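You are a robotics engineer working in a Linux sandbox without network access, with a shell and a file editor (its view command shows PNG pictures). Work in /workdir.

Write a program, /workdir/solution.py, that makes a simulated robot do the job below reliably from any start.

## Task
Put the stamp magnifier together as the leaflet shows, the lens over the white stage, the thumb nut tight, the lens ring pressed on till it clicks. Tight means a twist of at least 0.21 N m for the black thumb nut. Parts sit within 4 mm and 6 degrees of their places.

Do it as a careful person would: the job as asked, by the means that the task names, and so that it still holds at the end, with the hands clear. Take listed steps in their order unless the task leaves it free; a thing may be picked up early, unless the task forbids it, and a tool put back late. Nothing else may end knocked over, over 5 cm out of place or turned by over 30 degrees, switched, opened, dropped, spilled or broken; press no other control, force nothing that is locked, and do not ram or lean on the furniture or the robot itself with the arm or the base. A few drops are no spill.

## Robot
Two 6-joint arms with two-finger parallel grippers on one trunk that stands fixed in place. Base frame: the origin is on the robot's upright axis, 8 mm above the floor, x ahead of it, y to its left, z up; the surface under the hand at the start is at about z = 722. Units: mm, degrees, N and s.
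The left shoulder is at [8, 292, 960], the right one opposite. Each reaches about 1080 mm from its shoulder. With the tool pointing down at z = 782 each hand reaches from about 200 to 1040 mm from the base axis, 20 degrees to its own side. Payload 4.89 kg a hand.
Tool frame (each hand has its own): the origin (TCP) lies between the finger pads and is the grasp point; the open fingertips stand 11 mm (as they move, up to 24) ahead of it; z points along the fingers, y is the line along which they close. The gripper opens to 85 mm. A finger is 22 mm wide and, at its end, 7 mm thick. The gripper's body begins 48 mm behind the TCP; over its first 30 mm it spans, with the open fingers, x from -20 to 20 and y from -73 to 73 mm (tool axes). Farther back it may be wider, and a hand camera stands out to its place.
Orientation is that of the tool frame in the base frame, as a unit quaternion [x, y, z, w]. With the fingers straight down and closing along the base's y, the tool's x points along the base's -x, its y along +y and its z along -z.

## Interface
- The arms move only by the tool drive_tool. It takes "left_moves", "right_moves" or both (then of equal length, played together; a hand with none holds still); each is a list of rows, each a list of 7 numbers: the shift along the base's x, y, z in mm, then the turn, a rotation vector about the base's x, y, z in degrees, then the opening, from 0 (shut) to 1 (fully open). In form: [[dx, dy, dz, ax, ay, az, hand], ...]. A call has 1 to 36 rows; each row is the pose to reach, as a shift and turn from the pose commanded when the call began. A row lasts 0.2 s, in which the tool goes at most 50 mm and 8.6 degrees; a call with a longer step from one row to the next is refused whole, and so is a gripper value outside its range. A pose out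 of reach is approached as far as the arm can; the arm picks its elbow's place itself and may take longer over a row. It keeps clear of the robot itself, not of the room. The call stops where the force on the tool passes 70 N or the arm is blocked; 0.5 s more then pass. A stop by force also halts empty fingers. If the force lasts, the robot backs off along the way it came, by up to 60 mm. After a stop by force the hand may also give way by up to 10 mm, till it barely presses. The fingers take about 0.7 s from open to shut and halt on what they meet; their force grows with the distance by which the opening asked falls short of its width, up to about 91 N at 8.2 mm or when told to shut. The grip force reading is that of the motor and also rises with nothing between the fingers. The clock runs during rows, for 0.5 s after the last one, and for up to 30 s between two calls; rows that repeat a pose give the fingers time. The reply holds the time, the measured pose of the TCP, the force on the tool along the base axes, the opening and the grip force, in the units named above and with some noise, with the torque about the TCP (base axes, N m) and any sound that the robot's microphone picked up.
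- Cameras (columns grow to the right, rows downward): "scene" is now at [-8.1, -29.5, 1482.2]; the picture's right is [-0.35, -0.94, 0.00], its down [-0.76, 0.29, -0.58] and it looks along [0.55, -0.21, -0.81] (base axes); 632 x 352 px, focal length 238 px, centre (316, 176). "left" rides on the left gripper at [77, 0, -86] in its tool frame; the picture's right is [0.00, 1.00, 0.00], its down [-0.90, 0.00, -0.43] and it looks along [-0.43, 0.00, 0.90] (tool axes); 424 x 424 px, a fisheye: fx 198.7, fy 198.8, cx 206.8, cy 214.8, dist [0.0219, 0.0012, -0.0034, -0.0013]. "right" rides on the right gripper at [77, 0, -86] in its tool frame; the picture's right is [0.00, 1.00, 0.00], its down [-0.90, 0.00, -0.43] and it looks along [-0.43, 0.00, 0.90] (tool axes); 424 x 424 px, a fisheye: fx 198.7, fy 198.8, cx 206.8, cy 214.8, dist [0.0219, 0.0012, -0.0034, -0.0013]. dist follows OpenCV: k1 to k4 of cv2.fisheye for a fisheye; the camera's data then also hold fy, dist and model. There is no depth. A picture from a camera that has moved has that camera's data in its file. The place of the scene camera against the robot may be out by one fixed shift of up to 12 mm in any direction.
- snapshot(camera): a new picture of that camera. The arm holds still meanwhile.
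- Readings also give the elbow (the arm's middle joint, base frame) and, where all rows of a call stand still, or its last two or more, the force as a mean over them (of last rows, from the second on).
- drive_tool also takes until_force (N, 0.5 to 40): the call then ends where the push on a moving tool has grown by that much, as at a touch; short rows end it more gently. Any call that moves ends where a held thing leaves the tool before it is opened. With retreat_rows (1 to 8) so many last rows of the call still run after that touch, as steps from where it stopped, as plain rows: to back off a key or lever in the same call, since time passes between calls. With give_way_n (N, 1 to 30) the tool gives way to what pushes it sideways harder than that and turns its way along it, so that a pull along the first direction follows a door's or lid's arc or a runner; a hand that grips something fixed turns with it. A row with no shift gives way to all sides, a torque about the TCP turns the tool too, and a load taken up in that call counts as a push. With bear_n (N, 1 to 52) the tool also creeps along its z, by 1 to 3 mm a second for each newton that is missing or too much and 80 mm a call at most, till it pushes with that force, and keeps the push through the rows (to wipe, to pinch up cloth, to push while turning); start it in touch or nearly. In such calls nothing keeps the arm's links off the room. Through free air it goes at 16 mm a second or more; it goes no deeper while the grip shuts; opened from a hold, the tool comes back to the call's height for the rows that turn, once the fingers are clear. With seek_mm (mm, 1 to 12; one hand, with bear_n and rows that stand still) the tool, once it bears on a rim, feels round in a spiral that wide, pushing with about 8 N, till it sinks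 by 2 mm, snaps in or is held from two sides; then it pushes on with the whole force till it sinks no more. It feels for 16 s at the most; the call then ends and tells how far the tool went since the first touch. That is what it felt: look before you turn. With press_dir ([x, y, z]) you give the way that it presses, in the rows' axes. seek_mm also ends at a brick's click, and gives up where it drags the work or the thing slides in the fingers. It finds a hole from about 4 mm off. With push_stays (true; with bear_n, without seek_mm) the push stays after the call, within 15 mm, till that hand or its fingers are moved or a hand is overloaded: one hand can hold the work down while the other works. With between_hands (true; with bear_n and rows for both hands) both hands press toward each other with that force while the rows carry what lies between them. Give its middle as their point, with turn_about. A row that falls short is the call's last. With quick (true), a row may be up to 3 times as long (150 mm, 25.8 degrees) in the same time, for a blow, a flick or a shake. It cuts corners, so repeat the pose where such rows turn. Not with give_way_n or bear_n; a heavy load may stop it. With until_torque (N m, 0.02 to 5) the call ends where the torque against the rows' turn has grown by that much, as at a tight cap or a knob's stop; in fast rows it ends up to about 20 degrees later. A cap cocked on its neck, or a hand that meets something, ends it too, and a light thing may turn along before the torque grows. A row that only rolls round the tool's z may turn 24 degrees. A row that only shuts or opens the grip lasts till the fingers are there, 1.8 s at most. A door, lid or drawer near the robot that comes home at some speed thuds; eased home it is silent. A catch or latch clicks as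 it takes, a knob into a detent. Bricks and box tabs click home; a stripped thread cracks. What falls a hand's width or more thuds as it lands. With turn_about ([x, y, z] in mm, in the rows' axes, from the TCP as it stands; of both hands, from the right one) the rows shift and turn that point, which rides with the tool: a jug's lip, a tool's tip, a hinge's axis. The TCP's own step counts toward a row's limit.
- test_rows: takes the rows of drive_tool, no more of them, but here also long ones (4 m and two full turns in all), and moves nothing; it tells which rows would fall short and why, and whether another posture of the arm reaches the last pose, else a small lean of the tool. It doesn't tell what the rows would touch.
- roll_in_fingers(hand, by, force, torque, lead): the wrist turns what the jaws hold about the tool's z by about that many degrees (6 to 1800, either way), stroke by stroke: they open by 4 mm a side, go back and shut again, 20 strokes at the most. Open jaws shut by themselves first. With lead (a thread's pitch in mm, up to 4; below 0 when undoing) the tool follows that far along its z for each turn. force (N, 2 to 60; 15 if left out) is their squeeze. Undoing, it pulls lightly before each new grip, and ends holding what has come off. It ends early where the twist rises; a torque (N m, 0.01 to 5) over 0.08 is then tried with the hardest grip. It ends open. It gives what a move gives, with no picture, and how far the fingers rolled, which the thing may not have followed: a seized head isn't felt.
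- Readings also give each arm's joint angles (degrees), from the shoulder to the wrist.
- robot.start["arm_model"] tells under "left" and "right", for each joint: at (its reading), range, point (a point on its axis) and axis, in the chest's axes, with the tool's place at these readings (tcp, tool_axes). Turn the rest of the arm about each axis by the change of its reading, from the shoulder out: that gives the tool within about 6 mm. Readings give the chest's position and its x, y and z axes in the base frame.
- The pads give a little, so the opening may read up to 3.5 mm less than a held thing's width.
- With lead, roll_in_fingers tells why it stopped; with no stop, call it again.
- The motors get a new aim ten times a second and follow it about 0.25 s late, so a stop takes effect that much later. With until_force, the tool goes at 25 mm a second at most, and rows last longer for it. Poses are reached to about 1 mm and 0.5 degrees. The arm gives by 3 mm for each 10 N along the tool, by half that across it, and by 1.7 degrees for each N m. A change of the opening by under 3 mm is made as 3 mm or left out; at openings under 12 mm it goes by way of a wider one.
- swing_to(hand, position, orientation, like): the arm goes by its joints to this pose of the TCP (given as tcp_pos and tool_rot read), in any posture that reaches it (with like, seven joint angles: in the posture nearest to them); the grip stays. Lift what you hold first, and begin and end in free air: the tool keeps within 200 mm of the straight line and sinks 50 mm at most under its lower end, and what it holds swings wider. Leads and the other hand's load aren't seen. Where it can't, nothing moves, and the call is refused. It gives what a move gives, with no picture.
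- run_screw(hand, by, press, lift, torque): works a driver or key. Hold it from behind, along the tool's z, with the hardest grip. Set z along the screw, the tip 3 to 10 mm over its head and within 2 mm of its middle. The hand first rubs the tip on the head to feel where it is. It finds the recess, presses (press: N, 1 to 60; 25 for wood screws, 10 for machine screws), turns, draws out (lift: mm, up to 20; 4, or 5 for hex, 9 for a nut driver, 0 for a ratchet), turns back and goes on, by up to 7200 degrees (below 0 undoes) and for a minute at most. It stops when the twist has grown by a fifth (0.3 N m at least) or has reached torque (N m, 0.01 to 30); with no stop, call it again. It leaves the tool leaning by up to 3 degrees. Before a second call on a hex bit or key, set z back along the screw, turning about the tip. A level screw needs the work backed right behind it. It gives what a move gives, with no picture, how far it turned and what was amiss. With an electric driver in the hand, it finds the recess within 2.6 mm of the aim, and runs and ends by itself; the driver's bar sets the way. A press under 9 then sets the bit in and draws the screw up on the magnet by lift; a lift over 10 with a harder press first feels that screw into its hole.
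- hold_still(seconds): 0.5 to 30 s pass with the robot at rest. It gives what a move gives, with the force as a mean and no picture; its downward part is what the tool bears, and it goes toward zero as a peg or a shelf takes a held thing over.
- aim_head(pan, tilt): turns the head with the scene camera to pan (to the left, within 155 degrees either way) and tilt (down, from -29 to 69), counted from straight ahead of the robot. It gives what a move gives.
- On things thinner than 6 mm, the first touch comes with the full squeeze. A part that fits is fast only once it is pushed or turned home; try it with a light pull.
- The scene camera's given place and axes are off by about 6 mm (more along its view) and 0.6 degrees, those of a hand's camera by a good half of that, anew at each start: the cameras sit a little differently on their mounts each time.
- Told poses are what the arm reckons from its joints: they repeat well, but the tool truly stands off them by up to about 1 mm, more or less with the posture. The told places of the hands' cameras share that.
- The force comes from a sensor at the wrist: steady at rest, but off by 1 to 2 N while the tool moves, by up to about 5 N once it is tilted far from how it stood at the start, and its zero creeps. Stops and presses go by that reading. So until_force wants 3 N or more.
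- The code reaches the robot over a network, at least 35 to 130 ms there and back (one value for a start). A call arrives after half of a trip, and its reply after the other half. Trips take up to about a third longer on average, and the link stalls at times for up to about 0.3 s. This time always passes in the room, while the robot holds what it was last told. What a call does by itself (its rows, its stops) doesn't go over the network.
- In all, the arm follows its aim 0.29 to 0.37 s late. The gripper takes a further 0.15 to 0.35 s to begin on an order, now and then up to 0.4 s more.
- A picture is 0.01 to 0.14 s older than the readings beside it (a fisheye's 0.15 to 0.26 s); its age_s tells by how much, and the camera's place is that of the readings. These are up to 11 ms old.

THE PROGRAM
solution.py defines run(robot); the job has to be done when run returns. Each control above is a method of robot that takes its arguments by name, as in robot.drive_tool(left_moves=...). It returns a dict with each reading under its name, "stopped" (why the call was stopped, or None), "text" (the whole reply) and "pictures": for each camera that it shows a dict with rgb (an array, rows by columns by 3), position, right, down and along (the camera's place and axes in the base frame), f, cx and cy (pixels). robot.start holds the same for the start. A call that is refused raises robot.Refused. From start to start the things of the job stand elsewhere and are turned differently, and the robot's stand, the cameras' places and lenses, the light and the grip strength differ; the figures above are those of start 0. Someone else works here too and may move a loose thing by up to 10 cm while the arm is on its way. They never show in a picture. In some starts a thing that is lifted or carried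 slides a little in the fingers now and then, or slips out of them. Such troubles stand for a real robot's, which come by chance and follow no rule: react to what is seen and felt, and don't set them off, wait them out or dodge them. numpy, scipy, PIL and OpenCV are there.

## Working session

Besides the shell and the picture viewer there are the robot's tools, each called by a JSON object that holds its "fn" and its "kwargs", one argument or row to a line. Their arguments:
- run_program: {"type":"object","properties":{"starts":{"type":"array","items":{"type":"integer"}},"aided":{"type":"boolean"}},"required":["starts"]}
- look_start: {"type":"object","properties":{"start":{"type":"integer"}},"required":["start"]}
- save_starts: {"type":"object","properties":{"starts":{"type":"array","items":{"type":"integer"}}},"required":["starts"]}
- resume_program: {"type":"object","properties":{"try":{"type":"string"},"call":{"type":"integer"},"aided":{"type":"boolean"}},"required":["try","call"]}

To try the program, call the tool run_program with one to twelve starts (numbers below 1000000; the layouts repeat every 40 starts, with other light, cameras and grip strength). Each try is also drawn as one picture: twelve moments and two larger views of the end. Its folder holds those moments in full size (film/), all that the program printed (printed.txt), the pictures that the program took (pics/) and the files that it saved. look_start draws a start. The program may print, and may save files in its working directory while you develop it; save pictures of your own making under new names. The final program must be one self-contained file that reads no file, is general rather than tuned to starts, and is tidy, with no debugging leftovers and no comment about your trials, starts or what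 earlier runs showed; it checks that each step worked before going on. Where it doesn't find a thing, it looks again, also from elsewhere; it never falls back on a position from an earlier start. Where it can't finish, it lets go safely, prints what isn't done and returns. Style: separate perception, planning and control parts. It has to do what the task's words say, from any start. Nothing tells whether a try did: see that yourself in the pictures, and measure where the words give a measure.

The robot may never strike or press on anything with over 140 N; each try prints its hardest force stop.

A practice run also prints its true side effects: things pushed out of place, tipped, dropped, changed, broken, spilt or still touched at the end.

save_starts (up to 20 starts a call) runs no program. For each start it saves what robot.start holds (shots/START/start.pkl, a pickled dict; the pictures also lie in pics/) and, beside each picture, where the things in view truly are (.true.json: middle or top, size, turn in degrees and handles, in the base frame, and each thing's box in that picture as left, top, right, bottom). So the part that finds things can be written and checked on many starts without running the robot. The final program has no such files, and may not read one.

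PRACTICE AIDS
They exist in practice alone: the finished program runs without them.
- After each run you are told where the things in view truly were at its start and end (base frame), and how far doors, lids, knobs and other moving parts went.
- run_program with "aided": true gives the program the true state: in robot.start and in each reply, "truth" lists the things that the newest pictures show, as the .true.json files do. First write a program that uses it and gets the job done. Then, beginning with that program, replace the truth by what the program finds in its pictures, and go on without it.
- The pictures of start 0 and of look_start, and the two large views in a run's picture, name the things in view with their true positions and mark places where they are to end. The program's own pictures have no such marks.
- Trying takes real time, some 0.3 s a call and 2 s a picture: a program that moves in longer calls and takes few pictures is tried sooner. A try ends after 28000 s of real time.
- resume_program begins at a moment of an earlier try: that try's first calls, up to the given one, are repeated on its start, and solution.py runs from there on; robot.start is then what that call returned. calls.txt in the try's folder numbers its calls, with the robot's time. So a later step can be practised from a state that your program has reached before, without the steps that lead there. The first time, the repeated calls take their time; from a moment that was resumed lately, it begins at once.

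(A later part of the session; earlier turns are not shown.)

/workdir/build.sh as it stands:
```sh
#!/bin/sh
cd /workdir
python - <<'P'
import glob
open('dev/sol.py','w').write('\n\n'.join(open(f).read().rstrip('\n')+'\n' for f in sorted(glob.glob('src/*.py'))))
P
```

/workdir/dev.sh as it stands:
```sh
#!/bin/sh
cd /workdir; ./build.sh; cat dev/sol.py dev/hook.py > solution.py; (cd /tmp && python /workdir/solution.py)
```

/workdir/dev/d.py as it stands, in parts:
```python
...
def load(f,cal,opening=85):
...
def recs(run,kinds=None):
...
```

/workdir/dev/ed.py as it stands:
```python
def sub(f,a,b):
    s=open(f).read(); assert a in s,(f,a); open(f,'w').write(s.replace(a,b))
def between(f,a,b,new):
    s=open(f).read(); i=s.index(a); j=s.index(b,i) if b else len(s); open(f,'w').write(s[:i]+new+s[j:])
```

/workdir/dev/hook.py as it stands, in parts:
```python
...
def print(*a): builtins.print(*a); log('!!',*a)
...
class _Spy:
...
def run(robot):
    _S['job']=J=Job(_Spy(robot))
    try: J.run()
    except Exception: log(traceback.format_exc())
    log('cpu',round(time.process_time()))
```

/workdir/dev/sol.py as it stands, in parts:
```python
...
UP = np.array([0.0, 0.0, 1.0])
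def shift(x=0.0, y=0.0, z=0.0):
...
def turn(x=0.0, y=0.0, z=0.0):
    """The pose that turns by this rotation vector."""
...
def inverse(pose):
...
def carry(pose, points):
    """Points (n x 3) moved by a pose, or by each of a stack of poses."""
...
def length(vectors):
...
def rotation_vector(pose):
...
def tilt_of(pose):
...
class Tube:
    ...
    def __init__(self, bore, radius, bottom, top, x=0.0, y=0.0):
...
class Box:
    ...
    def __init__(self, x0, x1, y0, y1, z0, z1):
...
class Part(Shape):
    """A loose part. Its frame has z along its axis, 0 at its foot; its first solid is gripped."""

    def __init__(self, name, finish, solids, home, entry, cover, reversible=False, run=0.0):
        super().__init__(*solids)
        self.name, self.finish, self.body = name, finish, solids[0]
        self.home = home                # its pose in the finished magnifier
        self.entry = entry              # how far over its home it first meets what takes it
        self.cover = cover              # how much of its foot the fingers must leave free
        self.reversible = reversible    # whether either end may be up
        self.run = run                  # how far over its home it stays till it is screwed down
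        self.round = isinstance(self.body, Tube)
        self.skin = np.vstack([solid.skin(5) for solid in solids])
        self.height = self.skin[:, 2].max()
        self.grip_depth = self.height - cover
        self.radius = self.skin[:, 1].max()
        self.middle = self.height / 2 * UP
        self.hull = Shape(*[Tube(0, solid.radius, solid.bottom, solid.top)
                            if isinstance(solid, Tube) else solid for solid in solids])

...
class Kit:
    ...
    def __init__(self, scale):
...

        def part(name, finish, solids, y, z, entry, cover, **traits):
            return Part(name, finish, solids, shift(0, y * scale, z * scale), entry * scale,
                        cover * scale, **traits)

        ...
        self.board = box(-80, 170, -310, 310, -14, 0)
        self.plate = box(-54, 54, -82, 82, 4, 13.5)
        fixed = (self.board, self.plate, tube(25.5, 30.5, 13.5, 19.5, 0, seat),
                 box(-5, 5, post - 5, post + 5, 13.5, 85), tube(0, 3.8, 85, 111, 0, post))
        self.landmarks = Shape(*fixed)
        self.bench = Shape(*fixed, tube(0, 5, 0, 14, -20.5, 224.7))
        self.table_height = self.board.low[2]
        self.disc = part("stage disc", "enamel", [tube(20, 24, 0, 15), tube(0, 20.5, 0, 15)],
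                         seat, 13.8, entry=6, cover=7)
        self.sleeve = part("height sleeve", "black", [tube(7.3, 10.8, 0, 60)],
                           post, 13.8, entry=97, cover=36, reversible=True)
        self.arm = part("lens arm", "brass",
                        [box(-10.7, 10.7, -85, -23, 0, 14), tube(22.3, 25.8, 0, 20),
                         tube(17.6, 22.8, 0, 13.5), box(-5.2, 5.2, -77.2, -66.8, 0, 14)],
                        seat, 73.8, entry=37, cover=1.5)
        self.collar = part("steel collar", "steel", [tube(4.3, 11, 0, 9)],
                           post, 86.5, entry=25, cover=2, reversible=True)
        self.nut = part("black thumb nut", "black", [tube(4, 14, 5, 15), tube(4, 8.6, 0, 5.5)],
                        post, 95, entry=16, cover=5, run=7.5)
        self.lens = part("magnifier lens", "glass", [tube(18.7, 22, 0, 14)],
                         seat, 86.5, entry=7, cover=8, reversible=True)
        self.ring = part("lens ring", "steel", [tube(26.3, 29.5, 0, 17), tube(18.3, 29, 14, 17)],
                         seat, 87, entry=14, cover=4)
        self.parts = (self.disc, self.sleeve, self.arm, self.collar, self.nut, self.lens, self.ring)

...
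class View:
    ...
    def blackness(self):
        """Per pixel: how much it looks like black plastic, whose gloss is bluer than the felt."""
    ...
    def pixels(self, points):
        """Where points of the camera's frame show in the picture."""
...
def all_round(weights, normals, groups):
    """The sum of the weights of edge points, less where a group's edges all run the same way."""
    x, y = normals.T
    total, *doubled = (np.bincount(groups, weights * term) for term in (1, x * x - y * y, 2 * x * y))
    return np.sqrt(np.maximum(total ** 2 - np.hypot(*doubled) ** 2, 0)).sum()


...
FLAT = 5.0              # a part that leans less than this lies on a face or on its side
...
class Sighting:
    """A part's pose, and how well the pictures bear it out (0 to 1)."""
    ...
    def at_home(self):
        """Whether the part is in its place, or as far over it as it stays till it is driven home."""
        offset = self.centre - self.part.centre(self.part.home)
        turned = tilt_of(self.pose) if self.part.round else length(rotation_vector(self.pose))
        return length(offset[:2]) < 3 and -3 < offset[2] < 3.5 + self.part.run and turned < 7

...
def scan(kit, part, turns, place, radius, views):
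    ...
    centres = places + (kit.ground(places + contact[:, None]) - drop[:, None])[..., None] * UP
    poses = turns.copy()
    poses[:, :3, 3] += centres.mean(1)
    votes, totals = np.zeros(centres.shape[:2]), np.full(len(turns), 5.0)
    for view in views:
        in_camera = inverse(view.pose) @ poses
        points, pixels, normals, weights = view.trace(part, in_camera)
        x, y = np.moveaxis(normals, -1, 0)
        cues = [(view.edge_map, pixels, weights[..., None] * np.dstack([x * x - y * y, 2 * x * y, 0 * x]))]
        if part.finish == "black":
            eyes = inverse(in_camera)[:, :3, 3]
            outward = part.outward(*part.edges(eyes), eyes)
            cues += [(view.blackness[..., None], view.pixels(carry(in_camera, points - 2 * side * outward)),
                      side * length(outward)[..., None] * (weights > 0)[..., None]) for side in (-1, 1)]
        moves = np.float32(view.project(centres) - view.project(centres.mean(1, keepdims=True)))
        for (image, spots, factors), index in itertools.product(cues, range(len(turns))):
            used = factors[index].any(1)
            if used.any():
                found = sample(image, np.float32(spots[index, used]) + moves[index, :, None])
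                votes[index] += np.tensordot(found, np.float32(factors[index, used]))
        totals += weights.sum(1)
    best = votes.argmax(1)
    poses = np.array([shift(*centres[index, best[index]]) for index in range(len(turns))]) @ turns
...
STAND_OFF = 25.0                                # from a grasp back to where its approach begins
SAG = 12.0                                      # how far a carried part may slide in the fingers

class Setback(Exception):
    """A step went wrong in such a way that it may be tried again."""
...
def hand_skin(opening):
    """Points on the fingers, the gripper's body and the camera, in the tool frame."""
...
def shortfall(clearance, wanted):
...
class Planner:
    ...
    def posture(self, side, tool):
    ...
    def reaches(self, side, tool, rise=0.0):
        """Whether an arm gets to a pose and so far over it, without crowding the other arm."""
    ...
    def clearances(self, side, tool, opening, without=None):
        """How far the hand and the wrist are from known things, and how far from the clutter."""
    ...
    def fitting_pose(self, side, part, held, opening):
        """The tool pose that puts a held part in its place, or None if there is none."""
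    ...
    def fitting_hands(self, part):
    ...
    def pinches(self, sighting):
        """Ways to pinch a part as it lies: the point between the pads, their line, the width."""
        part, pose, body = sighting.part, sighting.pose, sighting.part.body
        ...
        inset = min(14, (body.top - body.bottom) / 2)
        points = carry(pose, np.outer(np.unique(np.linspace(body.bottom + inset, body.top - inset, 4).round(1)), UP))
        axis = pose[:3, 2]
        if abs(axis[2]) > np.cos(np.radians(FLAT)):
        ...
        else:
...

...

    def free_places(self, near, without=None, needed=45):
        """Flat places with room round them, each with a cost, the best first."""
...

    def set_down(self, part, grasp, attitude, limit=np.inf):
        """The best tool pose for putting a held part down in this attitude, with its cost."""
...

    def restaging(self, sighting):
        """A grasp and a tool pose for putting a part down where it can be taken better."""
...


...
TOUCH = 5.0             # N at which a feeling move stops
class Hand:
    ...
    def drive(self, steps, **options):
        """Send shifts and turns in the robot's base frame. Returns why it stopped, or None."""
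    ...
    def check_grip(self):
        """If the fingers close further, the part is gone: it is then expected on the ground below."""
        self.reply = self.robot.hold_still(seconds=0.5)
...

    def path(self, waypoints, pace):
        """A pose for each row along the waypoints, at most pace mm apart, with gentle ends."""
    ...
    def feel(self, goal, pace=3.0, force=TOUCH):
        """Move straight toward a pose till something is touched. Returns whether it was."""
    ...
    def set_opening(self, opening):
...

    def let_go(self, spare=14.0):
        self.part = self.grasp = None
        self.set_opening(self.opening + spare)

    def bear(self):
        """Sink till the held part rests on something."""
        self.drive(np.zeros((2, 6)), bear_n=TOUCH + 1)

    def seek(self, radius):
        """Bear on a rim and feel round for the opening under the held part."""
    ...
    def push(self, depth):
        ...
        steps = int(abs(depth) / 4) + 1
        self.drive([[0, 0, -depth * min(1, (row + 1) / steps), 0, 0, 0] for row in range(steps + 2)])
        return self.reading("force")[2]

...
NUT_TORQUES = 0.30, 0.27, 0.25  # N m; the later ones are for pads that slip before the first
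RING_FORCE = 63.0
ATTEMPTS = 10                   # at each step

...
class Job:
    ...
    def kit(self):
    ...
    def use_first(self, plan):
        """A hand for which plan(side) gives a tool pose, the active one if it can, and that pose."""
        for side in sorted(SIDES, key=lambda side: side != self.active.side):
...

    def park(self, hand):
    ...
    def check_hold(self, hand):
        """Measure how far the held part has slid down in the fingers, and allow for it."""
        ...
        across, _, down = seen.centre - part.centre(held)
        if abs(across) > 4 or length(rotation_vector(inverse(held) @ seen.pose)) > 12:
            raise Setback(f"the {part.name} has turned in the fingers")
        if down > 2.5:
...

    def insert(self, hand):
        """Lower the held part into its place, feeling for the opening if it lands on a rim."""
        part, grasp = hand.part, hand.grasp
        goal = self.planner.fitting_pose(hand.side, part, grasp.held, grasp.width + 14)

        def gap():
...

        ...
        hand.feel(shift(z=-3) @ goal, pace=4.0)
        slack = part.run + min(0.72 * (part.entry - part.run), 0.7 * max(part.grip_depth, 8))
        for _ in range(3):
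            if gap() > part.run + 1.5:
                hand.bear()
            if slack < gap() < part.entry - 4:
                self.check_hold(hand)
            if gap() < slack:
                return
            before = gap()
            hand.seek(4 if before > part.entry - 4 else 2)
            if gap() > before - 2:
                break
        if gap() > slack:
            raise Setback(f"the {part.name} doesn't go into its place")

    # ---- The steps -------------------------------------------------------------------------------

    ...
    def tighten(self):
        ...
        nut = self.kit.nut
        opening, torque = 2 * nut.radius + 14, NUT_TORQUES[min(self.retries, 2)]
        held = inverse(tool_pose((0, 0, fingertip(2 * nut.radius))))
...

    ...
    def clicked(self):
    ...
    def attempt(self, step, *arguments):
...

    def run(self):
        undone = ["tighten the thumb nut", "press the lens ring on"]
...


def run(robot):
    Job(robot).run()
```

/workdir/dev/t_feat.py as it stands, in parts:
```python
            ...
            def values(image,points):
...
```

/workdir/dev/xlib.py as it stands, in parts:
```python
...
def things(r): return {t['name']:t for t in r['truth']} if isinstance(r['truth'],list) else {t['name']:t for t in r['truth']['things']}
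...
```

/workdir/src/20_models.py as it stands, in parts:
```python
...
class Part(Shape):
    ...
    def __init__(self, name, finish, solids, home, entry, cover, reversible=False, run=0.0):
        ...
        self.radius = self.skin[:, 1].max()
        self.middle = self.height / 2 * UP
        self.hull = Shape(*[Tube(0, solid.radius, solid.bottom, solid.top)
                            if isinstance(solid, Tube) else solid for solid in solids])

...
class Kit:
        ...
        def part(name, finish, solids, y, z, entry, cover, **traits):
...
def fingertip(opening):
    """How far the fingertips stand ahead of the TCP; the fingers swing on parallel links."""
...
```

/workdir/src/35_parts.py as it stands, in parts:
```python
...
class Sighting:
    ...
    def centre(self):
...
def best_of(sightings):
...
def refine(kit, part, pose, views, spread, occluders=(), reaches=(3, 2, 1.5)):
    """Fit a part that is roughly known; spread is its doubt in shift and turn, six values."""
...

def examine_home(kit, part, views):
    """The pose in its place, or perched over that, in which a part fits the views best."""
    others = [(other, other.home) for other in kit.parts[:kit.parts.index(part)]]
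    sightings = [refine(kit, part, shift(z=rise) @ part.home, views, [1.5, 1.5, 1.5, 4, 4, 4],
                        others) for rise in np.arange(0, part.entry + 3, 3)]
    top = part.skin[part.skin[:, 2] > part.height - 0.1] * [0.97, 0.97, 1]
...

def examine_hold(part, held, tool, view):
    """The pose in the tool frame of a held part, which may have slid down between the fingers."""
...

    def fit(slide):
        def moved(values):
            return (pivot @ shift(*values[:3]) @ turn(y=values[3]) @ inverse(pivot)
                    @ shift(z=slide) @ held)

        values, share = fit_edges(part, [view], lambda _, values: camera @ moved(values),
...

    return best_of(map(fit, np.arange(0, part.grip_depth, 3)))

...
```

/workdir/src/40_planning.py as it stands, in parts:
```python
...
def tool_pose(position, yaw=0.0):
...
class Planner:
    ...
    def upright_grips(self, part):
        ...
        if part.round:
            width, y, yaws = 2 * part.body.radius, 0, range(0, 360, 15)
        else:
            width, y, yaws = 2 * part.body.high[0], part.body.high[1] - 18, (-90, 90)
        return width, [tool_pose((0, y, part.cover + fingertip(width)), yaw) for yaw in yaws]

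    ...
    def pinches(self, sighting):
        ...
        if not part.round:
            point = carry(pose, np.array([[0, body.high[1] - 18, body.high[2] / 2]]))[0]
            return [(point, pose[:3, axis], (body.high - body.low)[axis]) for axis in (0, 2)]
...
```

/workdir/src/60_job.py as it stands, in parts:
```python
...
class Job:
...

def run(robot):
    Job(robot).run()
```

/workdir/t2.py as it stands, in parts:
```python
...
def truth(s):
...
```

```bash
cd /workdir; export OMP_NUM_THREADS=1 OPENBLAS_NUM_THREADS=1; cat > /tmp/e.py <<'E'
import sys; sys.path.insert(0,'dev')
from ed import *
f='src/35_parts.py'
sub(f,'''def examine_home(kit, part, views):''','''def droops(part):
    """The ways in which a part may hang, in its own frame: its cup tips the lens arm."""
    if part.round:
        return [np.eye(4)]
    pivot = shift(*part.grip_point)
    return [pivot @ turn(x=-angle) @ inverse(pivot) for angle in (0, 6, 12)]


def examine_home(kit, part, views):''')
sub(f,'''    sightings = [refine(kit, part, shift(z=rise) @ part.home, views, [1.5, 1.5, 1.5, 4, 4, 4],
                        others) for rise in np.arange(0, part.entry + 3, 3)]''',
'''    sightings = [refine(kit, part, shift(z=rise) @ part.home @ droop, views,
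                        [1.5, 1.5, 1.5, 4, 4, 4], others)
                 for rise in np.arange(0, part.entry + 3, 3) for droop in droops(part)]''')
sub(f,'''    def fit(slide):
        def moved(values):
            return (pivot @ shift(*values[:3]) @ turn(y=values[3]) @ inverse(pivot)
                    @ shift(z=slide) @ held)
''','''    def fit(slide, droop):
        def moved(values):
            return (pivot @ shift(*values[:3]) @ turn(y=values[3]) @ inverse(pivot)
                    @ shift(z=slide) @ held @ droop)
''')
sub(f,'''    return best_of(map(fit, np.arange(0, part.grip_depth, 3)))''','''    return best_of(fit(slide, droop) for slide in np.arange(0, part.grip_depth, 3)
                   for droop in droops(part))''')
f='src/20_models.py'
sub(f,'''        self.middle = self.height / 2 * UP
''','''        self.middle = self.height / 2 * UP
        self.grip_point = self.middle if self.round else self.body.high * [0, 1, 0.5] - [0, 18, 0]
''')
f='src/40_planning.py'
sub(f,'''            width, y, yaws = 2 * part.body.radius, 0, range(0, 360, 15)
        else:
            width, y, yaws = 2 * part.body.high[0], part.body.high[1] - 18, (-90, 90)
        return width, [tool_pose((0, y, part.cover + fingertip(width)), yaw) for yaw in yaws]''','''            width, yaws = 2 * part.body.radius, range(0, 360, 15)
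        else:
            width, yaws = 2 * part.body.high[0], (-90, 90)
        position = *part.grip_point[:2], part.cover + fingertip(width)
        return width, [tool_pose(position, yaw) for yaw in yaws]''')
sub(f,'''carry(pose, np.array([[0, body.high[1] - 18, body.high[2] / 2]]))[0]''','''carry(pose, part.grip_point[None])[0]''')
E
python /tmp/e.py; ./build.sh; cat > dev/t5.py <<'E'
from d import *
np.set_printoptions(precision=1)
for run in sorted(glob.glob('runs/01[56]_*')):
  for r in recs(run,['hold','home']):
    K=r['K']; p=K.arm
    if r['kind']=='hold' and r['P'] is p:
        held=inverse(r['tool'])@r['guess']; f=examine_hold(p,held,r['tool'],r['V']()[0])
        print(run,r['n'],'hold',f.centre-p.centre(held),rotation_vector(inverse(held)@f.pose),round(f.score,2),'T',r['truth']['lens arm']['tilt'])
    if r['kind']=='home' and r['P'] in (p,K.collar):
        f=examine_home(K,p,r['V']())
        print(run,r['n'],'    home',f.centre-p.centre(p.home),rotation_vector(f.pose),round(f.score,2),'T',r['truth']['lens arm']['tilt'])
E
python dev/t5.py
```

```text
runs/015_start1 117 hold [-0.2  0.2 -0.5] [0.9 0.  0. ] 0.56 T 0
runs/015_start1 127     home [ 0.5 -0.3 -1.3] [0.2 0.9 0.1] 0.53 T 2
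runs/015_start1 153     home [ 0.5 -0.   0. ] [-1.1  0.8 -0.3] 0.52 T 2
runs/015_start33 129 hold [-0.6 -0.1 -1.1] [ 0.3 -0.  -0. ] 0.57 T 0
runs/015_start33 139     home [ 0.3 -0.  -0.4] [-0.5 -0.2  0.4] 0.61 T 2
runs/015_start33 165     home [-0.1 -0.1 -0. ] [-1.  -0.7  0.3] 0.61 T 2
runs/015_start8 98 hold [-0.3  0.  -0.3] [0.8 0.  0. ] 0.57 T 0
runs/015_start8 106     home [ 0.4 -0.4 -1.3] [-0.5 -0.5  0. ] 0.54 T 2
runs/015_start8 149     home [ 0.5  0.3 -2. ] [-1.  -1.7 -0. ] 0.55 T 2
runs/016_start10 117     home [ 0.2 -0.4 32.1] [1.  1.7 1.8] 0.07 T 0
runs/016_start10 137     home [1.8 0.  6.7] [-1.9 -2.2 -0.9] 0.06 T 0
runs/016_start10 154 hold [0.3 0.5 8.3] [-9.5 -0.  -0. ] 0.69 T 10
runs/016_start10 163     home [-0.2 -0.5 -0.6] [-11.2  -1.    0.4] 0.5 T 12
runs/016_start10 191     home [ 0.3  0.4 -0.3] [-4.5 -0.9  0.3] 0.6 T 5
runs/016_start10 195     home [0.  0.3 0.2] [-3.6 -1.5  0.3] 0.54 T 5
runs/016_start10 213     home [ 0.2 -0.1  0.6] [-2.5  2.3  0.3] 0.6 T 4
runs/016_start10 217     home [ 0.4  0.5 -0.4] [-3.1  0.1  0.2] 0.56 T 4
runs/016_start10 273     home [0.1 0.1 1. ] [-2.9  2.3  0.5] 0.55 T 4
runs/016_start10 290     home [ 0.3  0.2 -1.1] [-1.2  0.3  0.3] 0.55 T 2
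runs/016_start11 113 hold [-0.8  0.1 -0.7] [ 1.9 -0.   0. ] 0.69 T 0
runs/016_start11 122     home [ 0.   0.2 -1.1] [-0.2 -0.7  0.3] 0.61 T 2
runs/016_start11 152     home [ 0.4 -0.2 -0.1] [-0.4  0.9 -0.1] 0.61 T 2
runs/016_start22 96 hold [-0.2 -0.  -1.3] [ 1.4 -0.   0. ] 0.63 T 0
runs/016_start22 104     home [ 0.1 -0.5 -1.1] [-0.2 -0.1  0.5] 0.55 T 2
runs/016_start22 126     home [ 0.1 -0.1 -0.1] [-1.4  1.  -0.4] 0.58 T 2
runs/016_start23 110 hold [ 0.1  0.1 -1.6] [ 1. -0. -0.] 0.65 T 1
runs/016_start23 119     home [-0.1 -0.  -0.9] [-0.1 -1.3  0.4] 0.55 T 2
runs/016_start23 141     home [ 0.2  0.1 -0.5] [ 0.5 -1.4  0.1] 0.55 T 2
runs/016_start29 110 hold [-0.6  0.5  0.8] [-2.1  0.  -0. ] 0.62 T 3
runs/016_start29 119     home [ 0.  -0.1  2.2] [-1.4  0.   0.3] 0.56 T 3
runs/016_start29 141     home [ 0.2  0.  -0.9] [-1.3  0.6  0. ] 0.58 T 2
runs/016_start3 96 hold [-0.9  0.3 -1.3] [ 1. -0. -0.] 0.57 T 0
runs/016_start3 105     home [-0.2 -0.2 -0.7] [-0.6 -0.8 -0.3] 0.53 T 2
runs/016_start3 127     home [ 0.2 -0.1 -0.6] [-1.6  0.1 -0.1] 0.63 T 2
runs/016_start37 120 hold [ 0.1  0.4 -0. ] [1.2 0.  0. ] 0.57 T 0
runs/016_start37 128     home [ 0.1  0.1 -1.3] [-1.4 -0.1  0.2] 0.55 T 2
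runs/016_start37 153     home [ 0.1 -0.1 -0.5] [-0.8 -1.1  0.1] 0.56 T 2
runs/016_start4 164 hold [-0.1 -0.  -1.5] [ 1. -0.  0.] 0.61 T 0
runs/016_start4 173     home [ 0.2  0.3 -1.1] [-0.7 -0.5  0.4] 0.63 T 2
runs/016_start4 196     home [ 0.2  0.2 -0.5] [-1.  -0.8 -0.1] 0.61 T 2
```

```bash
cd /workdir; export OMP_NUM_THREADS=1 OPENBLAS_NUM_THREADS=1; cat > dev/t6.py <<'E'
from d import *
for run in sorted(glob.glob('runs/01[3-9]_*')):
    try: R=pickle.load(open(run+'/rec.pkl','rb'))
    except Exception: continue
    s=int(run.split('start')[1]); 
    try: T=truth(s)
    except Exception: T=R[0]['truth']
    out=[]; picked=set(); last={k:np.array(v['centre']) for k,v in T.items() if 'centre' in v}
    for r in R:
        for k,v in r['truth'].items():
            if 'centre' not in v: continue
            c=np.array(v['centre'])
            if k in last and k not in picked and length(c-last[k])>12: out.append((r['n'],k,int(length(c-last[k]))))
            last[k]=c
        if r['kind']=='pick': picked.add(r['part'])
    print(run,out)
E
python dev/t6.py; grep -h "no longer\|met something\|closed to" runs/01[3-6]*/printed.txt | sort | uniq -c
```

```text
runs/013_start2 [(26, 'picture postcard', 161), (145, 'picture postcard', 160), (175, 'postcard bundle', 26), (260, 'magnifier lens', 70), (264, 'picture postcard', 329)]
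runs/014_start11 [(54, 'postcard bundle', 26), (166, 'postcard bundle', 26), (201, 'postcard bundle', 26), (259, 'postcard bundle', 26), (315, 'postcard bundle', 26), (327, 'postcard bundle', 26), (335, 'postcard bundle', 26), (343, 'postcard bundle', 26)]
runs/014_start15 [(51, 'postcard bundle', 26), (186, 'picture postcard', 160), (197, 'postcard bundle', 44)]
runs/014_start24 [(54, 'postcard bundle', 26), (100, 'picture postcard', 159)]
runs/014_start25 [(26, 'picture postcard', 162)]
runs/014_start34 [(44, 'postcard bundle', 23), (52, 'postcard bundle', 44), (78, 'postcard bundle', 26), (154, 'postcard bundle', 26), (257, 'postcard bundle', 26), (261, 'postcard bundle', 26), (265, 'postcard bundle', 44), (307, 'postcard bundle', 23), (307, 'picture postcard', 159), (311, 'postcard bundle', 23), (349, 'postcard bundle', 23), (353, 'postcard bundle', 23), (387, 'postcard bundle', 23), (391, 'postcard bundle', 23)]
runs/014_start8 []
runs/015_start1 [(157, 'black thumb nut', 55), (328, 'craft stamp block', 71), (339, 'postcard bundle', 26), (349, 'postcard bundle', 26), (387, 'postcard bundle', 26), (397, 'postcard bundle', 26)]
runs/015_start33 [(53, 'postcard bundle', 26), (139, 'postcard bundle', 26), (205, 'magnifier lens', 93), (222, 'postcard bundle', 26), (232, 'postcard bundle', 26), (254, 'supply box', 100), (263, 'postcard bundle', 23), (273, 'postcard bundle', 23)]
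runs/015_start8 []
runs/016_start10 [(54, 'postcard bundle', 26), (80, 'postcard bundle', 26), (117, 'postcard bundle', 26), (261, 'picture postcard', 329), (362, 'picture postcard', 170)]
runs/016_start11 [(127, 'steel collar', 99), (213, 'postcard bundle', 26), (221, 'postcard bundle', 26), (251, 'postcard bundle', 26), (260, 'postcard bundle', 26)]
runs/016_start22 [(39, 'picture postcard', 170)]
runs/016_start23 [(189, 'postcard bundle', 26)]
runs/016_start29 []
runs/016_start3 [(39, 'picture postcard', 489), (118, 'supply box', 100)]
runs/016_start37 [(213, 'postcard bundle', 26), (222, 'postcard bundle', 26)]
runs/016_start4 [(89, 'postcard bundle', 26), (89, 'picture postcard', 160), (102, 'postcard bundle', 26), (241, 'postcard bundle', 26), (249, 'postcard bundle', 26)]
```

```bash
cd /workdir; export OMP_NUM_THREADS=1 OPENBLAS_NUM_THREADS=1; cat > /tmp/e.py <<'E'
import sys; sys.path.insert(0,'dev')
from ed import *
f='src/35_parts.py'
sub(f,'''        """Whether the part is in its place, or as far over it as it stays till it is driven home."""''',
'''        """Whether the part is in its place; the nut counts once it sits on its thread."""''')
sub(f,'''        cues = [(view.edge_map, pixels, weights[..., None] * np.dstack([x * x - y * y, 2 * x * y, 0 * x]))]
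''','''        doubled = np.dstack([x * x - y * y, 2 * x * y, 0 * x])
        cues = [(view.edge_map, pixels, weights[..., None] * doubled)]
''')
sub(f,'''            cues += [(view.blackness[..., None], view.pixels(carry(in_camera, points - 2 * side * outward)),
                      side * length(outward)[..., None] * (weights > 0)[..., None]) for side in (-1, 1)]
''','''            outline = (length(outward) * (weights > 0))[..., None]
            for inward in (-1, 1):
                beside = view.pixels(carry(in_camera, points - 2 * inward * outward))
                cues.append((view.blackness[..., None], beside, inward * outline))
''')
f='src/30_perception.py'
sub(f,'''    total, *doubled = (np.bincount(groups, weights * term) for term in (1, x * x - y * y, 2 * x * y))
''','''    terms = 1, x * x - y * y, 2 * x * y
    total, *doubled = (np.bincount(groups, weights * term) for term in terms)
''')
f='src/40_planning.py'
sub(f,'''        points = carry(pose, np.outer(np.unique(np.linspace(body.bottom + inset, body.top - inset, 4).round(1)), UP))
''','''        heights = np.unique(np.linspace(body.bottom + inset, body.top - inset, 4).round(1))
        points = carry(pose, np.outer(heights, UP))
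''')
between(f,'''    def set_down(self''','''    def restaging(self''','''    def crowding(self, side, tool, opening, part):
        """The cost of how near a hand comes to other things as it lets a part go or takes it."""
        if self.clearances(side, tool, opening, part)[0] < 0:
            return np.inf
        known, clutter = self.clearances(side, shift(z=10) @ tool, opening, part)
        return shortfall(known, 10) + shortfall(clutter, 20) / 2

    def set_down(self, part, grasp, attitude, limit):
        """The best tool pose for putting a held part down in this attitude, with its cost."""
        side, skin = grasp.side, carry(attitude, part.skin)
        centred = shift(*-skin[:, :2].mean(0), -skin[:, 2].min()) @ attitude
        upright = tilt_of(attitude) < FLAT or part.reversible and tilt_of(attitude) > 180 - FLAT
        takers = self.fitting_hands(part) if upright else [side]
        places = self.free_places(grasp.tool[:3, 3], part, 45 if part.round else 62)
        roll = self.posture(side, grasp.tool).roll
        best = min(limit, 20), None
        for place_cost, place in places:
            if place_cost + 1 > best[0]:
                break
            if not any(self.reaches(taker, tool_pose(place + [15, 0, 40]), 70) for taker in takers):
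                continue
            for yaw in range(0, 360, 30):
                pose = shift(*place) @ turn(z=yaw) @ centred
                tool = pose @ inverse(grasp.held)
                lowest = carry(tool, hand_skin(round(grasp.width)))[:, 2].min()
                poses = [shift(z=max(0, place[2] + 1 - lowest)) @ tool]
                if abs(pose[2, 2]) < 0.5:       # it will be taken again from the side of its top
                    facing = shift(*place) @ turn(z=np.degrees(np.arctan2(pose[1, 2], pose[0, 2])))
                    poses.append(facing @ turn(y=52) @ tool_pose((-12, 0, 28)))
                cost = place_cost + abs(self.posture(side, tool).roll - roll) / 120
                if cost < best[0] and all(self.reaches(side, each, 40) for each in poses):
                    cost += sum(self.crowding(side, each, grasp.width + 16, part) for each in poses)
                    if cost < best[0]:
                        best = cost, poses[0]
        return best

''')
sub(f,'def free_places(self, near, without=None, needed=45):','def free_places(self, near, without, needed):')
f='src/50_control.py'
sub(f,'''        """If the fingers close further, the part is gone: it is then expected on the ground below."""''',
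'''        """If the fingers close further, the part is gone; it is then sought on the ground below."""''')
sub(f,'''    def bear(self):
        """Sink till the held part rests on something."""
        self.drive(np.zeros((2, 6)), bear_n=TOUCH + 1)
''','''    def bear(self, force):
        """Sink till the held part presses on something with this force."""
        self.drive(np.zeros((6, 6)), bear_n=force)
''')
sub(f,'''        self.drive([[0, 0, -depth * min(1, (row + 1) / steps), 0, 0, 0] for row in range(steps + 2)])
''','''        shares = np.minimum(np.arange(1, steps + 3) / steps, 1)
        self.drive(np.outer(shares, [0, 0, -depth, 0, 0, 0]))
''')
sub(f,'''    def let_go(self, spare=14.0):
        self.part = self.grasp = None
        self.set_opening(self.opening + spare)''','''    def let_go(self):
        self.part = self.grasp = None
        self.set_opening(self.opening + RELEASE)''')
sub('src/40_planning.py','''SAG = 12.0  ''','''RELEASE = 14.0                                  # how far the fingers open to let a part go
SAG = 12.0  ''')
f='src/60_job.py'
sub(f,'''        """A hand for which plan(side) gives a tool pose, the active one if it can, and that pose."""''',
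'''        """A hand for which plan(side) gives a tool pose, the active one first, and that pose."""''')
sub(f,'''        if abs(across) > 4 or length(rotation_vector(inverse(held) @ seen.pose)) > 12:
''','''        turned = length(rotation_vector(inverse(held) @ seen.pose))
        if abs(across) > 4 or turned > (12 if part.round else 4.5):
''')
sub(f,'''        goal = self.planner.fitting_pose(hand.side, part, grasp.held, grasp.width + 14)
''','''        goal = self.planner.fitting_pose(hand.side, part, grasp.held, grasp.width + RELEASE)
        if goal is None:
            raise Setback(f"the {part.name} can't be brought to its place as it is held")
''')
sub(f,'''        slack = part.run + min(0.72 * (part.entry - part.run), 0.7 * max(part.grip_depth, 8))
        for _ in range(3):
            if gap() > part.run + 1.5:
                hand.bear()
            if slack < gap() < part.entry - 4:
                self.check_hold(hand)
            if gap() < slack:
                return
            before = gap()
            hand.seek(4 if before > part.entry - 4 else 2)
            if gap() > before - 2:
                break
        if gap() > slack:
''','''        for _ in range(3):
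            if gap() > part.run + 1.5:
                hand.bear(LIGHT_PUSH)
            if part is self.kit.collar and 1.5 < gap() < 10:    # the arm under it sticks on the post
                hand.bear(FIRM_PUSH)
            if part.slack < gap() < part.entry - 4:
                self.check_hold(hand)
            if gap() < part.slack:
                return
            before = gap()
            hand.seek(4 if before > part.entry - 4 else 2)
            if gap() > before - 2:
                break
        if gap() > part.slack:
''')
sub(f,'''RING_FORCE = 63.0
''','''LIGHT_PUSH, FIRM_PUSH, RING_FORCE = 6.0, 18.0, 63.0     # N
''')
sub(f,'2 * nut.radius + 14','2 * nut.radius + RELEASE')
between(f,'''    def run(self):''','''def run(robot)''','''    def withdraw(self):
        """Set down what is still held, wherever that is, and take the hands clear."""
        for hand in self.hands.values():
            try:
                if hand.grasp:
                    hand.feel(shift(z=-hand.pose[2, 3] + self.kit.table_height) @ hand.pose)
                    hand.let_go()
                self.park(hand)
            except self.troubles as trouble:
                print(f"Not done: take the {hand.side} hand clear ({trouble})")

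    def run(self):
        undone = ["tighten the thumb nut", "press the lens ring on"]
        try:
            self.attempt(self.survey)
            for part in self.kit.parts:
                for hand in self.hands.values():
                    hand.clicks = 0
                self.attempt(self.place, part)
                if part in (self.kit.nut, self.kit.ring):
                    self.attempt(self.tighten if part is self.kit.nut else self.press)
                    undone.pop(0)
            print("The magnifier is assembled: the nut is tight and the ring has clicked.")
        except self.troubles:
            print("Not done:", ", ".join([f"fit the {part.name}" for part in self.loose] + undone))
        self.withdraw()


''')
f='src/20_models.py'
sub(f,'''    def __init__(self, name, finish, solids, home, entry, cover, reversible=False, run=0.0):''','''    def __init__(self, name, finish, solids, home, entry, slack, cover, reversible=False, run=0.0):''')
sub(f,'''        self.cover = cover  ''','''        self.slack = slack              # from how far over its home it finds the way by itself
        self.cover = cover  ''')
sub(f,'''        def part(name, finish, solids, y, z, entry, cover, **traits):
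            return Part(name, finish, solids, shift(0, y * scale, z * scale), entry * scale,
                        cover * scale, **traits)''','''        def part(name, finish, solids, y, z, entry, slack, cover, **traits):
            return Part(name, finish, solids, shift(0, y * scale, z * scale), entry * scale,
                        slack * scale, cover * scale, **traits)''')
for a,b in (('entry=6,',4.5),('entry=97,',17),('entry=37,',7),('entry=25,',6),('entry=16,',13.7),('entry=7,',5),('entry=14,',9)):
    sub(f,a,f'{a} slack={b},')
E
python /tmp/e.py; ./build.sh; awk 'length>100{print FILENAME": "FNR": "$0}' src/*.py; python -m pyflakes dev/sol.py 2>&1 | head; python - <<'E'
import re,collections
s=open('/workdir/dev/sol.py').read()
names=re.findall(r'def (\w+)|^([A-Z_]{3,})|self\.(\w+) =',s,re.M)
for n in {x for t in names for x in t if x}:
    if len(re.findall(r'\b'+n+r'\b',s))<2: print('unused',n)
E
sed -n 150,166p runs/016_start10/calls.txt | cut -c1-150
```

```text
src/60_job.py: 271:             if part is self.kit.collar and 1.5 < gap() < 10:    # the arm under it sticks on the post
python3.13: No module named pyflakes
150 320.7 s drive_tool
151 322.3 s drive_tool
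152 328.1 s drive_tool
153 329.4 s drive_tool
154 329.4 s snapshot
155 331.0 s drive_tool
156 333.8 s drive_tool
157 335.0 s drive_tool
158 336.9 s drive_tool
159 338.6 s drive_tool
160 342.4 s drive_tool
161 342.5 s snapshot
162 346.3 s drive_tool
163 346.3 s snapshot
164 350.4 s drive_tool
165 354.6 s drive_tool
166 354.7 s snapshot
```

```bash
cd /workdir; export OMP_NUM_THREADS=1 OPENBLAS_NUM_THREADS=1; cat > /tmp/e.py <<'E'
import sys; sys.path.insert(0,'dev')
from ed import *
sub('src/60_job.py','# the arm under it sticks on the post','# the lens arm sticks on the post')
sub('dev/hook.py','''    _S['job']=J=Job(_Spy(robot))
''','''    _S['job']=J=Job(_Spy(robot))
    if robot.start['time']>10:
        g=Job.place
        def pl(s,p):
            if s.kit.parts.index(p)<RESUME_N and not s.retries: s.retries=1; s.things.pop(p,None); [s.things.__setitem__(q,Sighting(q,q.home,0.0)) for q in s.kit.parts[:RESUME_N] if q not in s.fitted]
            g(s,p)
        Job.place=pl
''')
sub('dev/hook.py','''def run(robot):''','''RESUME_N=3
def run(robot):''')
E
python /tmp/e.py; ./dev.sh
```

```text
(no output)
```

{"fn": "resume_program", "kwargs": {
  "try": "016_start10",
  "call": 163,
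  "aided": true
}}

```text
start 10: the program ran to its end; ended at 1611 s after 646 calls; force stops 6, the hardest at 135 N; side effects: none; picture: runs/017_start10/film.png
truly, at the start (base frame, mm): stage disc middle [715.0, 184.0, 758.0], turned 133.0 degrees; height sleeve middle [686.0, 51.0, 780.0], turned -98.0 degrees; lens arm middle [851.0, 22.0, 760.0], turned 107.0 degrees; steel collar middle [683.0, -259.0, 741.0], turned 140.0 degrees; magnifier lens middle [871.0, -140.0, 757.0], turned 42.0 degrees; black thumb nut middle [692.0, -349.0, 744.0], turned 156.0 degrees; lens ring middle [900.0, -214.0, 759.0], turned -88.0 degrees; library seal press lever middle [614.0, 444.0, 869.0], turned to -0.0 degrees (shut 0.0, open 26.0); magnifier base middle [746.0, -116.0, 805.0], turned -76.0 degrees; magnifier board middle [789.0, -105.0, 750.0], turned -76.0 degrees; library seal press seal die middle [640.0, 450.0, 795.0], slid to -0.0 (shut 0.0, open 16.0); library seal press middle [640.0, 450.0, 787.0], turned -76.0 degrees
truly, at the end (base frame, mm): stage disc middle [739.0, -85.0, 771.0], turned 88.0 degrees; height sleeve middle [755.0, -154.0, 793.0], turned 75.0 degrees; lens arm middle [734.0, -190.0, 837.0], turned 57.0 degrees; steel collar middle [683.0, -259.0, 741.0], turned 140.0 degrees; magnifier lens middle [871.0, -140.0, 757.0], turned 42.0 degrees; black thumb nut middle [692.0, -349.0, 744.0], turned 156.0 degrees; lens ring middle [900.0, -214.0, 759.0], turned -88.0 degrees; library seal press lever middle [614.0, 444.0, 869.0], turned to -0.0 degrees (shut 0.0, open 26.0); numbering press knob middle [915.0, -666.0, 812.0], turned to -0.0 degrees (shut 0.0, open 18.0); library seal press seal die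 middle [640.0, 450.0, 795.0], slid to -0.0 (shut 0.0, open 16.0); library seal press middle [640.0, 450.0, 787.0], turned -76.0 degrees; numbering press middle [918.0, -666.0, 780.0], turned -76.0 degrees; postage printer print key middle [1122.0, -398.0, 867.0], slid to -0.0 (shut 0.0, open 3.0); sleeve heat sealer bar middle [971.0, 296.0, 833.0], turned to -0.0 degrees (shut 0.0, open 24.0); coin counting bank zero key middle [831.0, 555.0, 817.0], slid to -0.0 (shut 0.0, open 3.0); postage printer middle [1134.0, -395.0, 799.0], turned -76.0 degrees
truly, parts that move: library seal press lever turns from 0 (shut) to 26 (open) degrees: -0 at the start, -0 to -0 on the way, -0 at the end; library seal press seal die slides from 0 (shut) to 16 (open) mm: -0 at the start, -0 to -0 on the way, -0 at the end; numbering press knob turns from 0 (shut) to 18 (open) degrees: -0 at the start, -0 to -0 on the way, -0 at the end; postage printer print key slides from 0 (shut) to 3 (open) mm: -0 at the start, -0 to -0 on the way, -0 at the end; desk right top drawer slides from 0 (shut) to 360 (open) mm: 0 at the start, 0 to 0 on the way, 0 at the end; sleeve heat sealer bar turns from 0 (shut) to 24 (open) degrees: -0 at the start, -0 to -0 on the way, -0 at the end; coin counting bank zero key slides from 0 (shut) to 3 (open) mm: -0 at the start, -0 to -0 on the way, -0 at the end; hole punch lever turns from 0 (shut) to 20 (open) degrees: -0 at the start, -0 to -0 on the way, -0 at the end
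Setback: the right hand didn't get where it should: stopped in row 12 (right hand): the force on the tool passed its limit at 86 N (the readings are from after the stop); the commanded pose is now the measured one
Setback: the left hand didn't get where it should: the arm fell short
Setback: the left hand didn't get where it should: the arm fell short
Setback: the right hand didn't get where it should: stopped in row 9 (right hand): the force on the tool passed its limit at 121 N (the readings are from after the stop); the commanded pose is now the measured one
Setback: the right hand didn't get where it should: stopped in row 11 (right hand): the force on the tool passed its limit at 135 N (the readings are from after the stop); the commanded pose is now the measured one
Setback: the right hand didn't get where it should: stopped in row 6 (right hand): the force on the tool passed its limit at 83 N (the readings are from after the stop); the commanded pose is now the measured one
Setback: the right hand didn't get where it should: stopped in row 8 (right hand): the force on the tool passed its limit at 93 N (the readings are from after the stop); the commanded pose is now the measured one
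Setback: the right hand didn't get where it should: stopped in row 11 (right hand): the force on the tool passed its limit at 125 N (the readings are from after the stop); the commanded pose is now the measured one
Setback: the height sleeve isn't seen in its place
Setback: the height sleeve isn't seen in its place
Setback: the right hand didn't get where it should: the arm fell short
Setback: the right hand didn't get where it should: the arm fell short
Setback: the height sleeve isn't seen in its place
Setback: the right hand didn't get where it should: the arm fell short
Setback: the right hand didn't get where it should: the arm fell short
Setback: the lens arm is nowhere to be seen
Setback: the lens arm is nowhere to be seen
Setback: the lens arm is nowhere to be seen
Setback: the lens arm is nowhere to be seen
Setback: the lens arm is nowhere to be seen
Setback: the lens arm is nowhere to be seen
Setback: the lens arm is nowhere to be seen
Setback: the lens arm is nowhere to be seen
Not done: fit the lens arm, fit the steel collar, fit the black thumb nut, fit the magnifier lens, fit the lens ring, tighten the thumb nut, press the lens ring on
```

```bash
cd /workdir; ls runs | tail -3; ./L 017_start10 | cut -c1-170 | head -70; grep -n "cal \|touch" runs/017_start10/log.txt | head -20
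```

```text
016_start4
017_start10
x015_start11
#17 feel True [-42.1 -0.4 42.3] [0. -0.3 1.2] [10. 4. 1.] 12.0
#19 feel True [-42. -0.2 42.2] [0.4 -0.1 0.8] [0. 4. 1.] 12.0
#34 >> drive_tool right stopped in row 12 (right hand): the force on the tool passed its limit at 86 N (the readings are from after the stop); the comma
#34 !! Setback: the right hand didn't get where it should: stopped in row 12 (right hand): the force on the tool passed its limit at 86 N (the readings are
#52 !! Setback: the left hand didn't get where it should: the arm fell short
#57 !! Setback: the left hand didn't get where it should: the arm fell short
#75 feel True [-41.4 0.1 38.6] [0.2 -0.3 0.6] [8. 2. 1.] 12.4
#77 feel True [-41.4 0.3 38.4] [0.2 -0.2 0.8] [4. 0. 1.] 12.4
#92 >> drive_tool right stopped in row 9 (right hand): the force on the tool passed its limit at 121 N (the readings are from after the stop); the comma
#92 !! Setback: the right hand didn't get where it should: stopped in row 9 (right hand): the force on the tool passed its limit at 121 N (the readings are
#111 feel True [-41.9 -0.3 41.1] [0.2 -0.4 0.8] [5. 3. 1.] 12.4
#113 feel True [-42.1 -0.1 41.3] [0.7 -0.5 0.5] [3. 7. 0.] 12.4
#128 >> drive_tool right stopped in row 11 (right hand): the force on the tool passed its limit at 135 N (the readings are from after the stop); the com
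#128 !! Setback: the right hand didn't get where it should: stopped in row 11 (right hand): the force on the tool passed its limit at 135 N (the readings a
#147 feel True [-41.7 0.3 41.6] [0.5 -0.8 1. ] [11. 6. 1.] 12.0
#149 feel True [-41.7 0.2 41.9] [0.4 -0.8 0.7] [10. 4. 0.] 12.0
#164 >> drive_tool right stopped in row 6 (right hand): the force on the tool passed its limit at 83 N (the readings are from after the stop); the comma
#164 !! Setback: the right hand didn't get where it should: stopped in row 6 (right hand): the force on the tool passed its limit at 83 N (the readings are
#183 feel True [-41.6 -0.2 40.8] [0.4 -0.4 1.3] [8. 9. -1.] 11.5
#185 feel True [-41.8 -0. 40.9] [0.2 -1. 1. ] [8. 1. 1.] 11.5
#200 >> drive_tool right stopped in row 8 (right hand): the force on the tool passed its limit at 93 N (the readings are from after the stop); the comma
#200 !! Setback: the right hand didn't get where it should: stopped in row 8 (right hand): the force on the tool passed its limit at 93 N (the readings are
#219 feel True [-41.6 -0.2 42.3] [0.2 -0.9 1.4] [12. 3. 2.] 12.4
#221 feel True [-41.6 -0.1 42.2] [0.6 -0.7 0.9] [12. 2. 0.] 12.4
#236 >> drive_tool right stopped in row 11 (right hand): the force on the tool passed its limit at 125 N (the readings are from after the stop); the com
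#236 !! Setback: the right hand didn't get where it should: stopped in row 11 (right hand): the force on the tool passed its limit at 125 N (the readings a
#255 feel True [-42.1 -0.5 40.7] [0.3 -0.5 1.2] [7. 6. 1.] 12.0
#257 feel True [-41.9 -0.6 40.9] [0.4 -0.5 0.9] [7. 4. 0.] 12.0
#273 feel True [-42. 0.2 45.3] [-0.3 0.3 1.4] [-4. -11. 3.] 12.4
#275 feel True [-41.9 0. 45.4] [-0.5 0.3 0.9] [-5. -8. 3.] 12.4
#280 home e disc [-0.2 0.5 1.5] t1 sc 0.59 err [-0.4 -0.5 1.6] T0 True drift [0.4 0.1] 0.0 0.50
#284 home sleeve [-0.9 -0.1 54.6] t3 sc 0.10 err [-1. -0.4 54.7] T0 False drift [-0.1 0.3] -0.0 0.42
#292 inspect right sleeve [0.2 -39.6 42.6] t0 sc 0.61 err [0.2 -0.4 -0.1] T0
#299 closed 21.2 21.1 62.1 [-0.1 0.2 -0.6] 0.0
#302 hold sleeve t0 sc 0.45 err [0.8 -0.5 -0.4] T0 seen [-0.3 0. -0.5] -0.9
#305 feel True [0.3 -0.5 -0.5] [0.4 0.2 -0.9]
#311 home sleeve [-0.3 -0.4 62.8] t1 sc 0.16 err [-0.4 -0.6 62.9] T0 False drift [-0.2 0. ] 0.1 0.53
#311 !! Setback: the height sleeve isn't seen in its place
#315 home sleeve [-0.9 -0.1 61.2] t1 sc 0.13 err [-1. -0.2 61.4] T0 False drift [0.1 0.2] -0.1 0.54
#323 inspect right sleeve [0.3 -40.1 42.6] t0 sc 0.59 err [0.3 -0.7 -0.1] T0
#328 closed 21.2 21.1 61.1 [0.2 -0.1 0.1] 0.0
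#331 hold sleeve t0 sc 0.43 err [-0.3 -0. -1. ] T0 seen [-0.5 0.1 -0.5] -1.3
#333 feel True [0.5 -0. -0.3] [0.3 -0.2 -2.3]
#339 home sleeve [-0.5 0.6 71.9] t1 sc 0.18 err [-0.8 -0. 72. ] T0 False drift [-0.2 -0.5] 0.0 0.53
#339 !! Setback: the height sleeve isn't seen in its place
#343 home sleeve [-0.7 0.3 62.4] t2 sc 0.15 err [-0.8 -0.2 62.6] T0 False drift [0.2 0.1] -0.1 0.60
#348 !! Setback: the right hand didn't get where it should: the arm fell short
#351 !! Setback: the right hand didn't get where it should: the arm fell short
#355 home sleeve [0.2 -0.4 1.8] t1 sc 0.12 err [0. -0.3 2. ] T0 True drift [-0.1 0.5] 0.1 0.47
#359 inspect right sleeve [0.5 -39.8 42.6] t0 sc 0.60 err [0.4 -0.4 -0.1] T0
#366 closed 21.2 21.1 61.2 [0.5 -0.1 -0.1] 0.0
#369 hold sleeve t0 sc 0.44 err [0.6 -0.9 -0.9] T0 seen [-0.2 0.2 -1. ] 0.2
#372 feel True [0.2 -0.9 36.7] [0.2 0.2 -3. ]
#373 bear None [0.9 -0.7 28.7] [2.2 -1.2 -0.9]
#374 hold sleeve t0 sc 0.51 err [0.6 -0.3 -0.1] T1 seen [-0.5 -0. -0.1] -0.7
#375 >> drive_tool right stopped in row 2 (right hand): it sank and bears again, or is held from two sides; the commanded pose is now the measured one 
#375 seek None [0.3 -0.8 -0.3] [1.1 0. -1.2]
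#381 home sleeve [1. 1. 62.9] t6 sc 0.18 err [0.8 1.3 63. ] T0 False drift [0.3 -0.1] -0.0 0.54
#381 !! Setback: the height sleeve isn't seen in its place
#385 home sleeve [-0.1 -0.8 1.3] t0 sc 0.31 err [-0.1 -0.6 1.4] T0 True drift [-0.1 0.2] 0.0 0.47
#389 home ns arm [-0.2 0.4 28.6] t3 sc 0.09 err [-13.6 -0.8 23.6] T15 False drift [-0.6 -0.6] -0.0 0.57
#396 !! Setback: the right hand didn't get where it should: the arm fell short
#397 !! Setback: the right hand didn't get where it should: the arm fell short
#401 home ns arm [2.1 -0.4 20.1] t15 sc 0.11 err [-9.8 -0.3 23.5] T13 False drift [0.3 0.1] 0.0 0.54
#405 inspect right NONE at ns arm [33. -45.6 23. ] t180 sc 0.12 err [66.1 40.6 -63.8] T13
#435 !! Setback: the lens arm is nowhere to be seen
#439 home ns arm [0.6 -1.8 10.1] t1 sc 0.06 err [12.6 74.3 6.1] T16 False drift [0.1 -0.2] -0.0 0.48
#465 !! Setback: the lens arm is nowhere to be seen
#469 home ns arm [0.6 1.3 35.3] t5 sc 0.03 err [11.5 77.3 33.3] T16 False drift [-0.3 -0. ] 0.1 0.60
#495 !! Setback: the lens arm is nowhere to be seen
1:#9 357s cal [0.985, 0.567] [ 745.7 -119.   746.1] 14.03 [ 0. -0. -0.]
2:#15 368s cal [0.981, 0.535] [ 746.3 -116.2  746. ] 14.06 [-0.1  2.   1.1]
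3:#15 368s cal [0.979, 0.581] [ 746.1 -116.   746.3] 14.1 [0.  2.5 1.3]
6:#20 380s touch left [ 746.1 -116.   750.2] [ 0.   4.2 -2.3] ([746.0, -116.0, 805.0], [750.0, 859.0])
7:#27 390s cal [0.99, 0.494] [ 739.2 -113.   742.7] 14.42 [ 0. -0.  0.]
8:#33 402s cal [0.981, 0.5] [ 746.4 -116.2  744.9] 14.02 [-0.4  4.2  1.1]
9:#33 402s cal [0.981, 0.518] [ 746.1 -116.1  746. ] 13.99 [-0.5  4.5  0.3]
12:#45 418s cal [0.985, 0.563] [ 746.7 -118.7  745.4] 14.15 [0. 0. 0.]
13:#51 430s cal [0.981, 0.512] [ 746.3 -115.9  745.7] 14.18 [0.8 1.3 0.9]
14:#51 430s cal [0.98, 0.574] [ 746.  -116.   745.6] 14.16 [-0.   2.   1.4]
17:#67 453s cal [0.977, 0.539] [ 744.8 -116.9  748.3] 13.98 [ 0.  0. -0.]
18:#73 464s cal [0.978, 0.528] [ 746.2 -115.8  748.8] 14.09 [-0.1  2.9 -1. ]
19:#73 464s cal [0.978, 0.569] [ 746.1 -115.8  750. ] 14.12 [-0.3  4.1 -1.7]
22:#78 477s touch left [ 746.1 -115.8  750.2] [-0.3  4.2 -1.9] ([746.0, -116.0, 805.0], [750.0, 859.0])
23:#85 486s cal [0.988, 0.476] [ 739.7 -113.7  743.1] 14.38 [-0.  0.  0.]
24:#91 498s cal [0.982, 0.492] [ 746.4 -116.1  744.1] 14.06 [-0.6  3.6  1.6]
25:#91 498s cal [0.982, 0.518] [ 746.2 -116.1  744.6] 14.02 [-0.6  4.   1.4]
28:#103 514s cal [0.984, 0.595] [ 746.5 -118.8  745.6] 14.07 [-0. -0. -0.]
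29:#109 526s cal [0.981, 0.524] [ 746.5 -116.2  746.9] 14.18 [ 0.2  1.6 -0.1]
30:#109 526s cal [0.98, 0.573] [ 746.2 -116.2  747.2] 14.13 [-0.3  2.6 -0.1]
```

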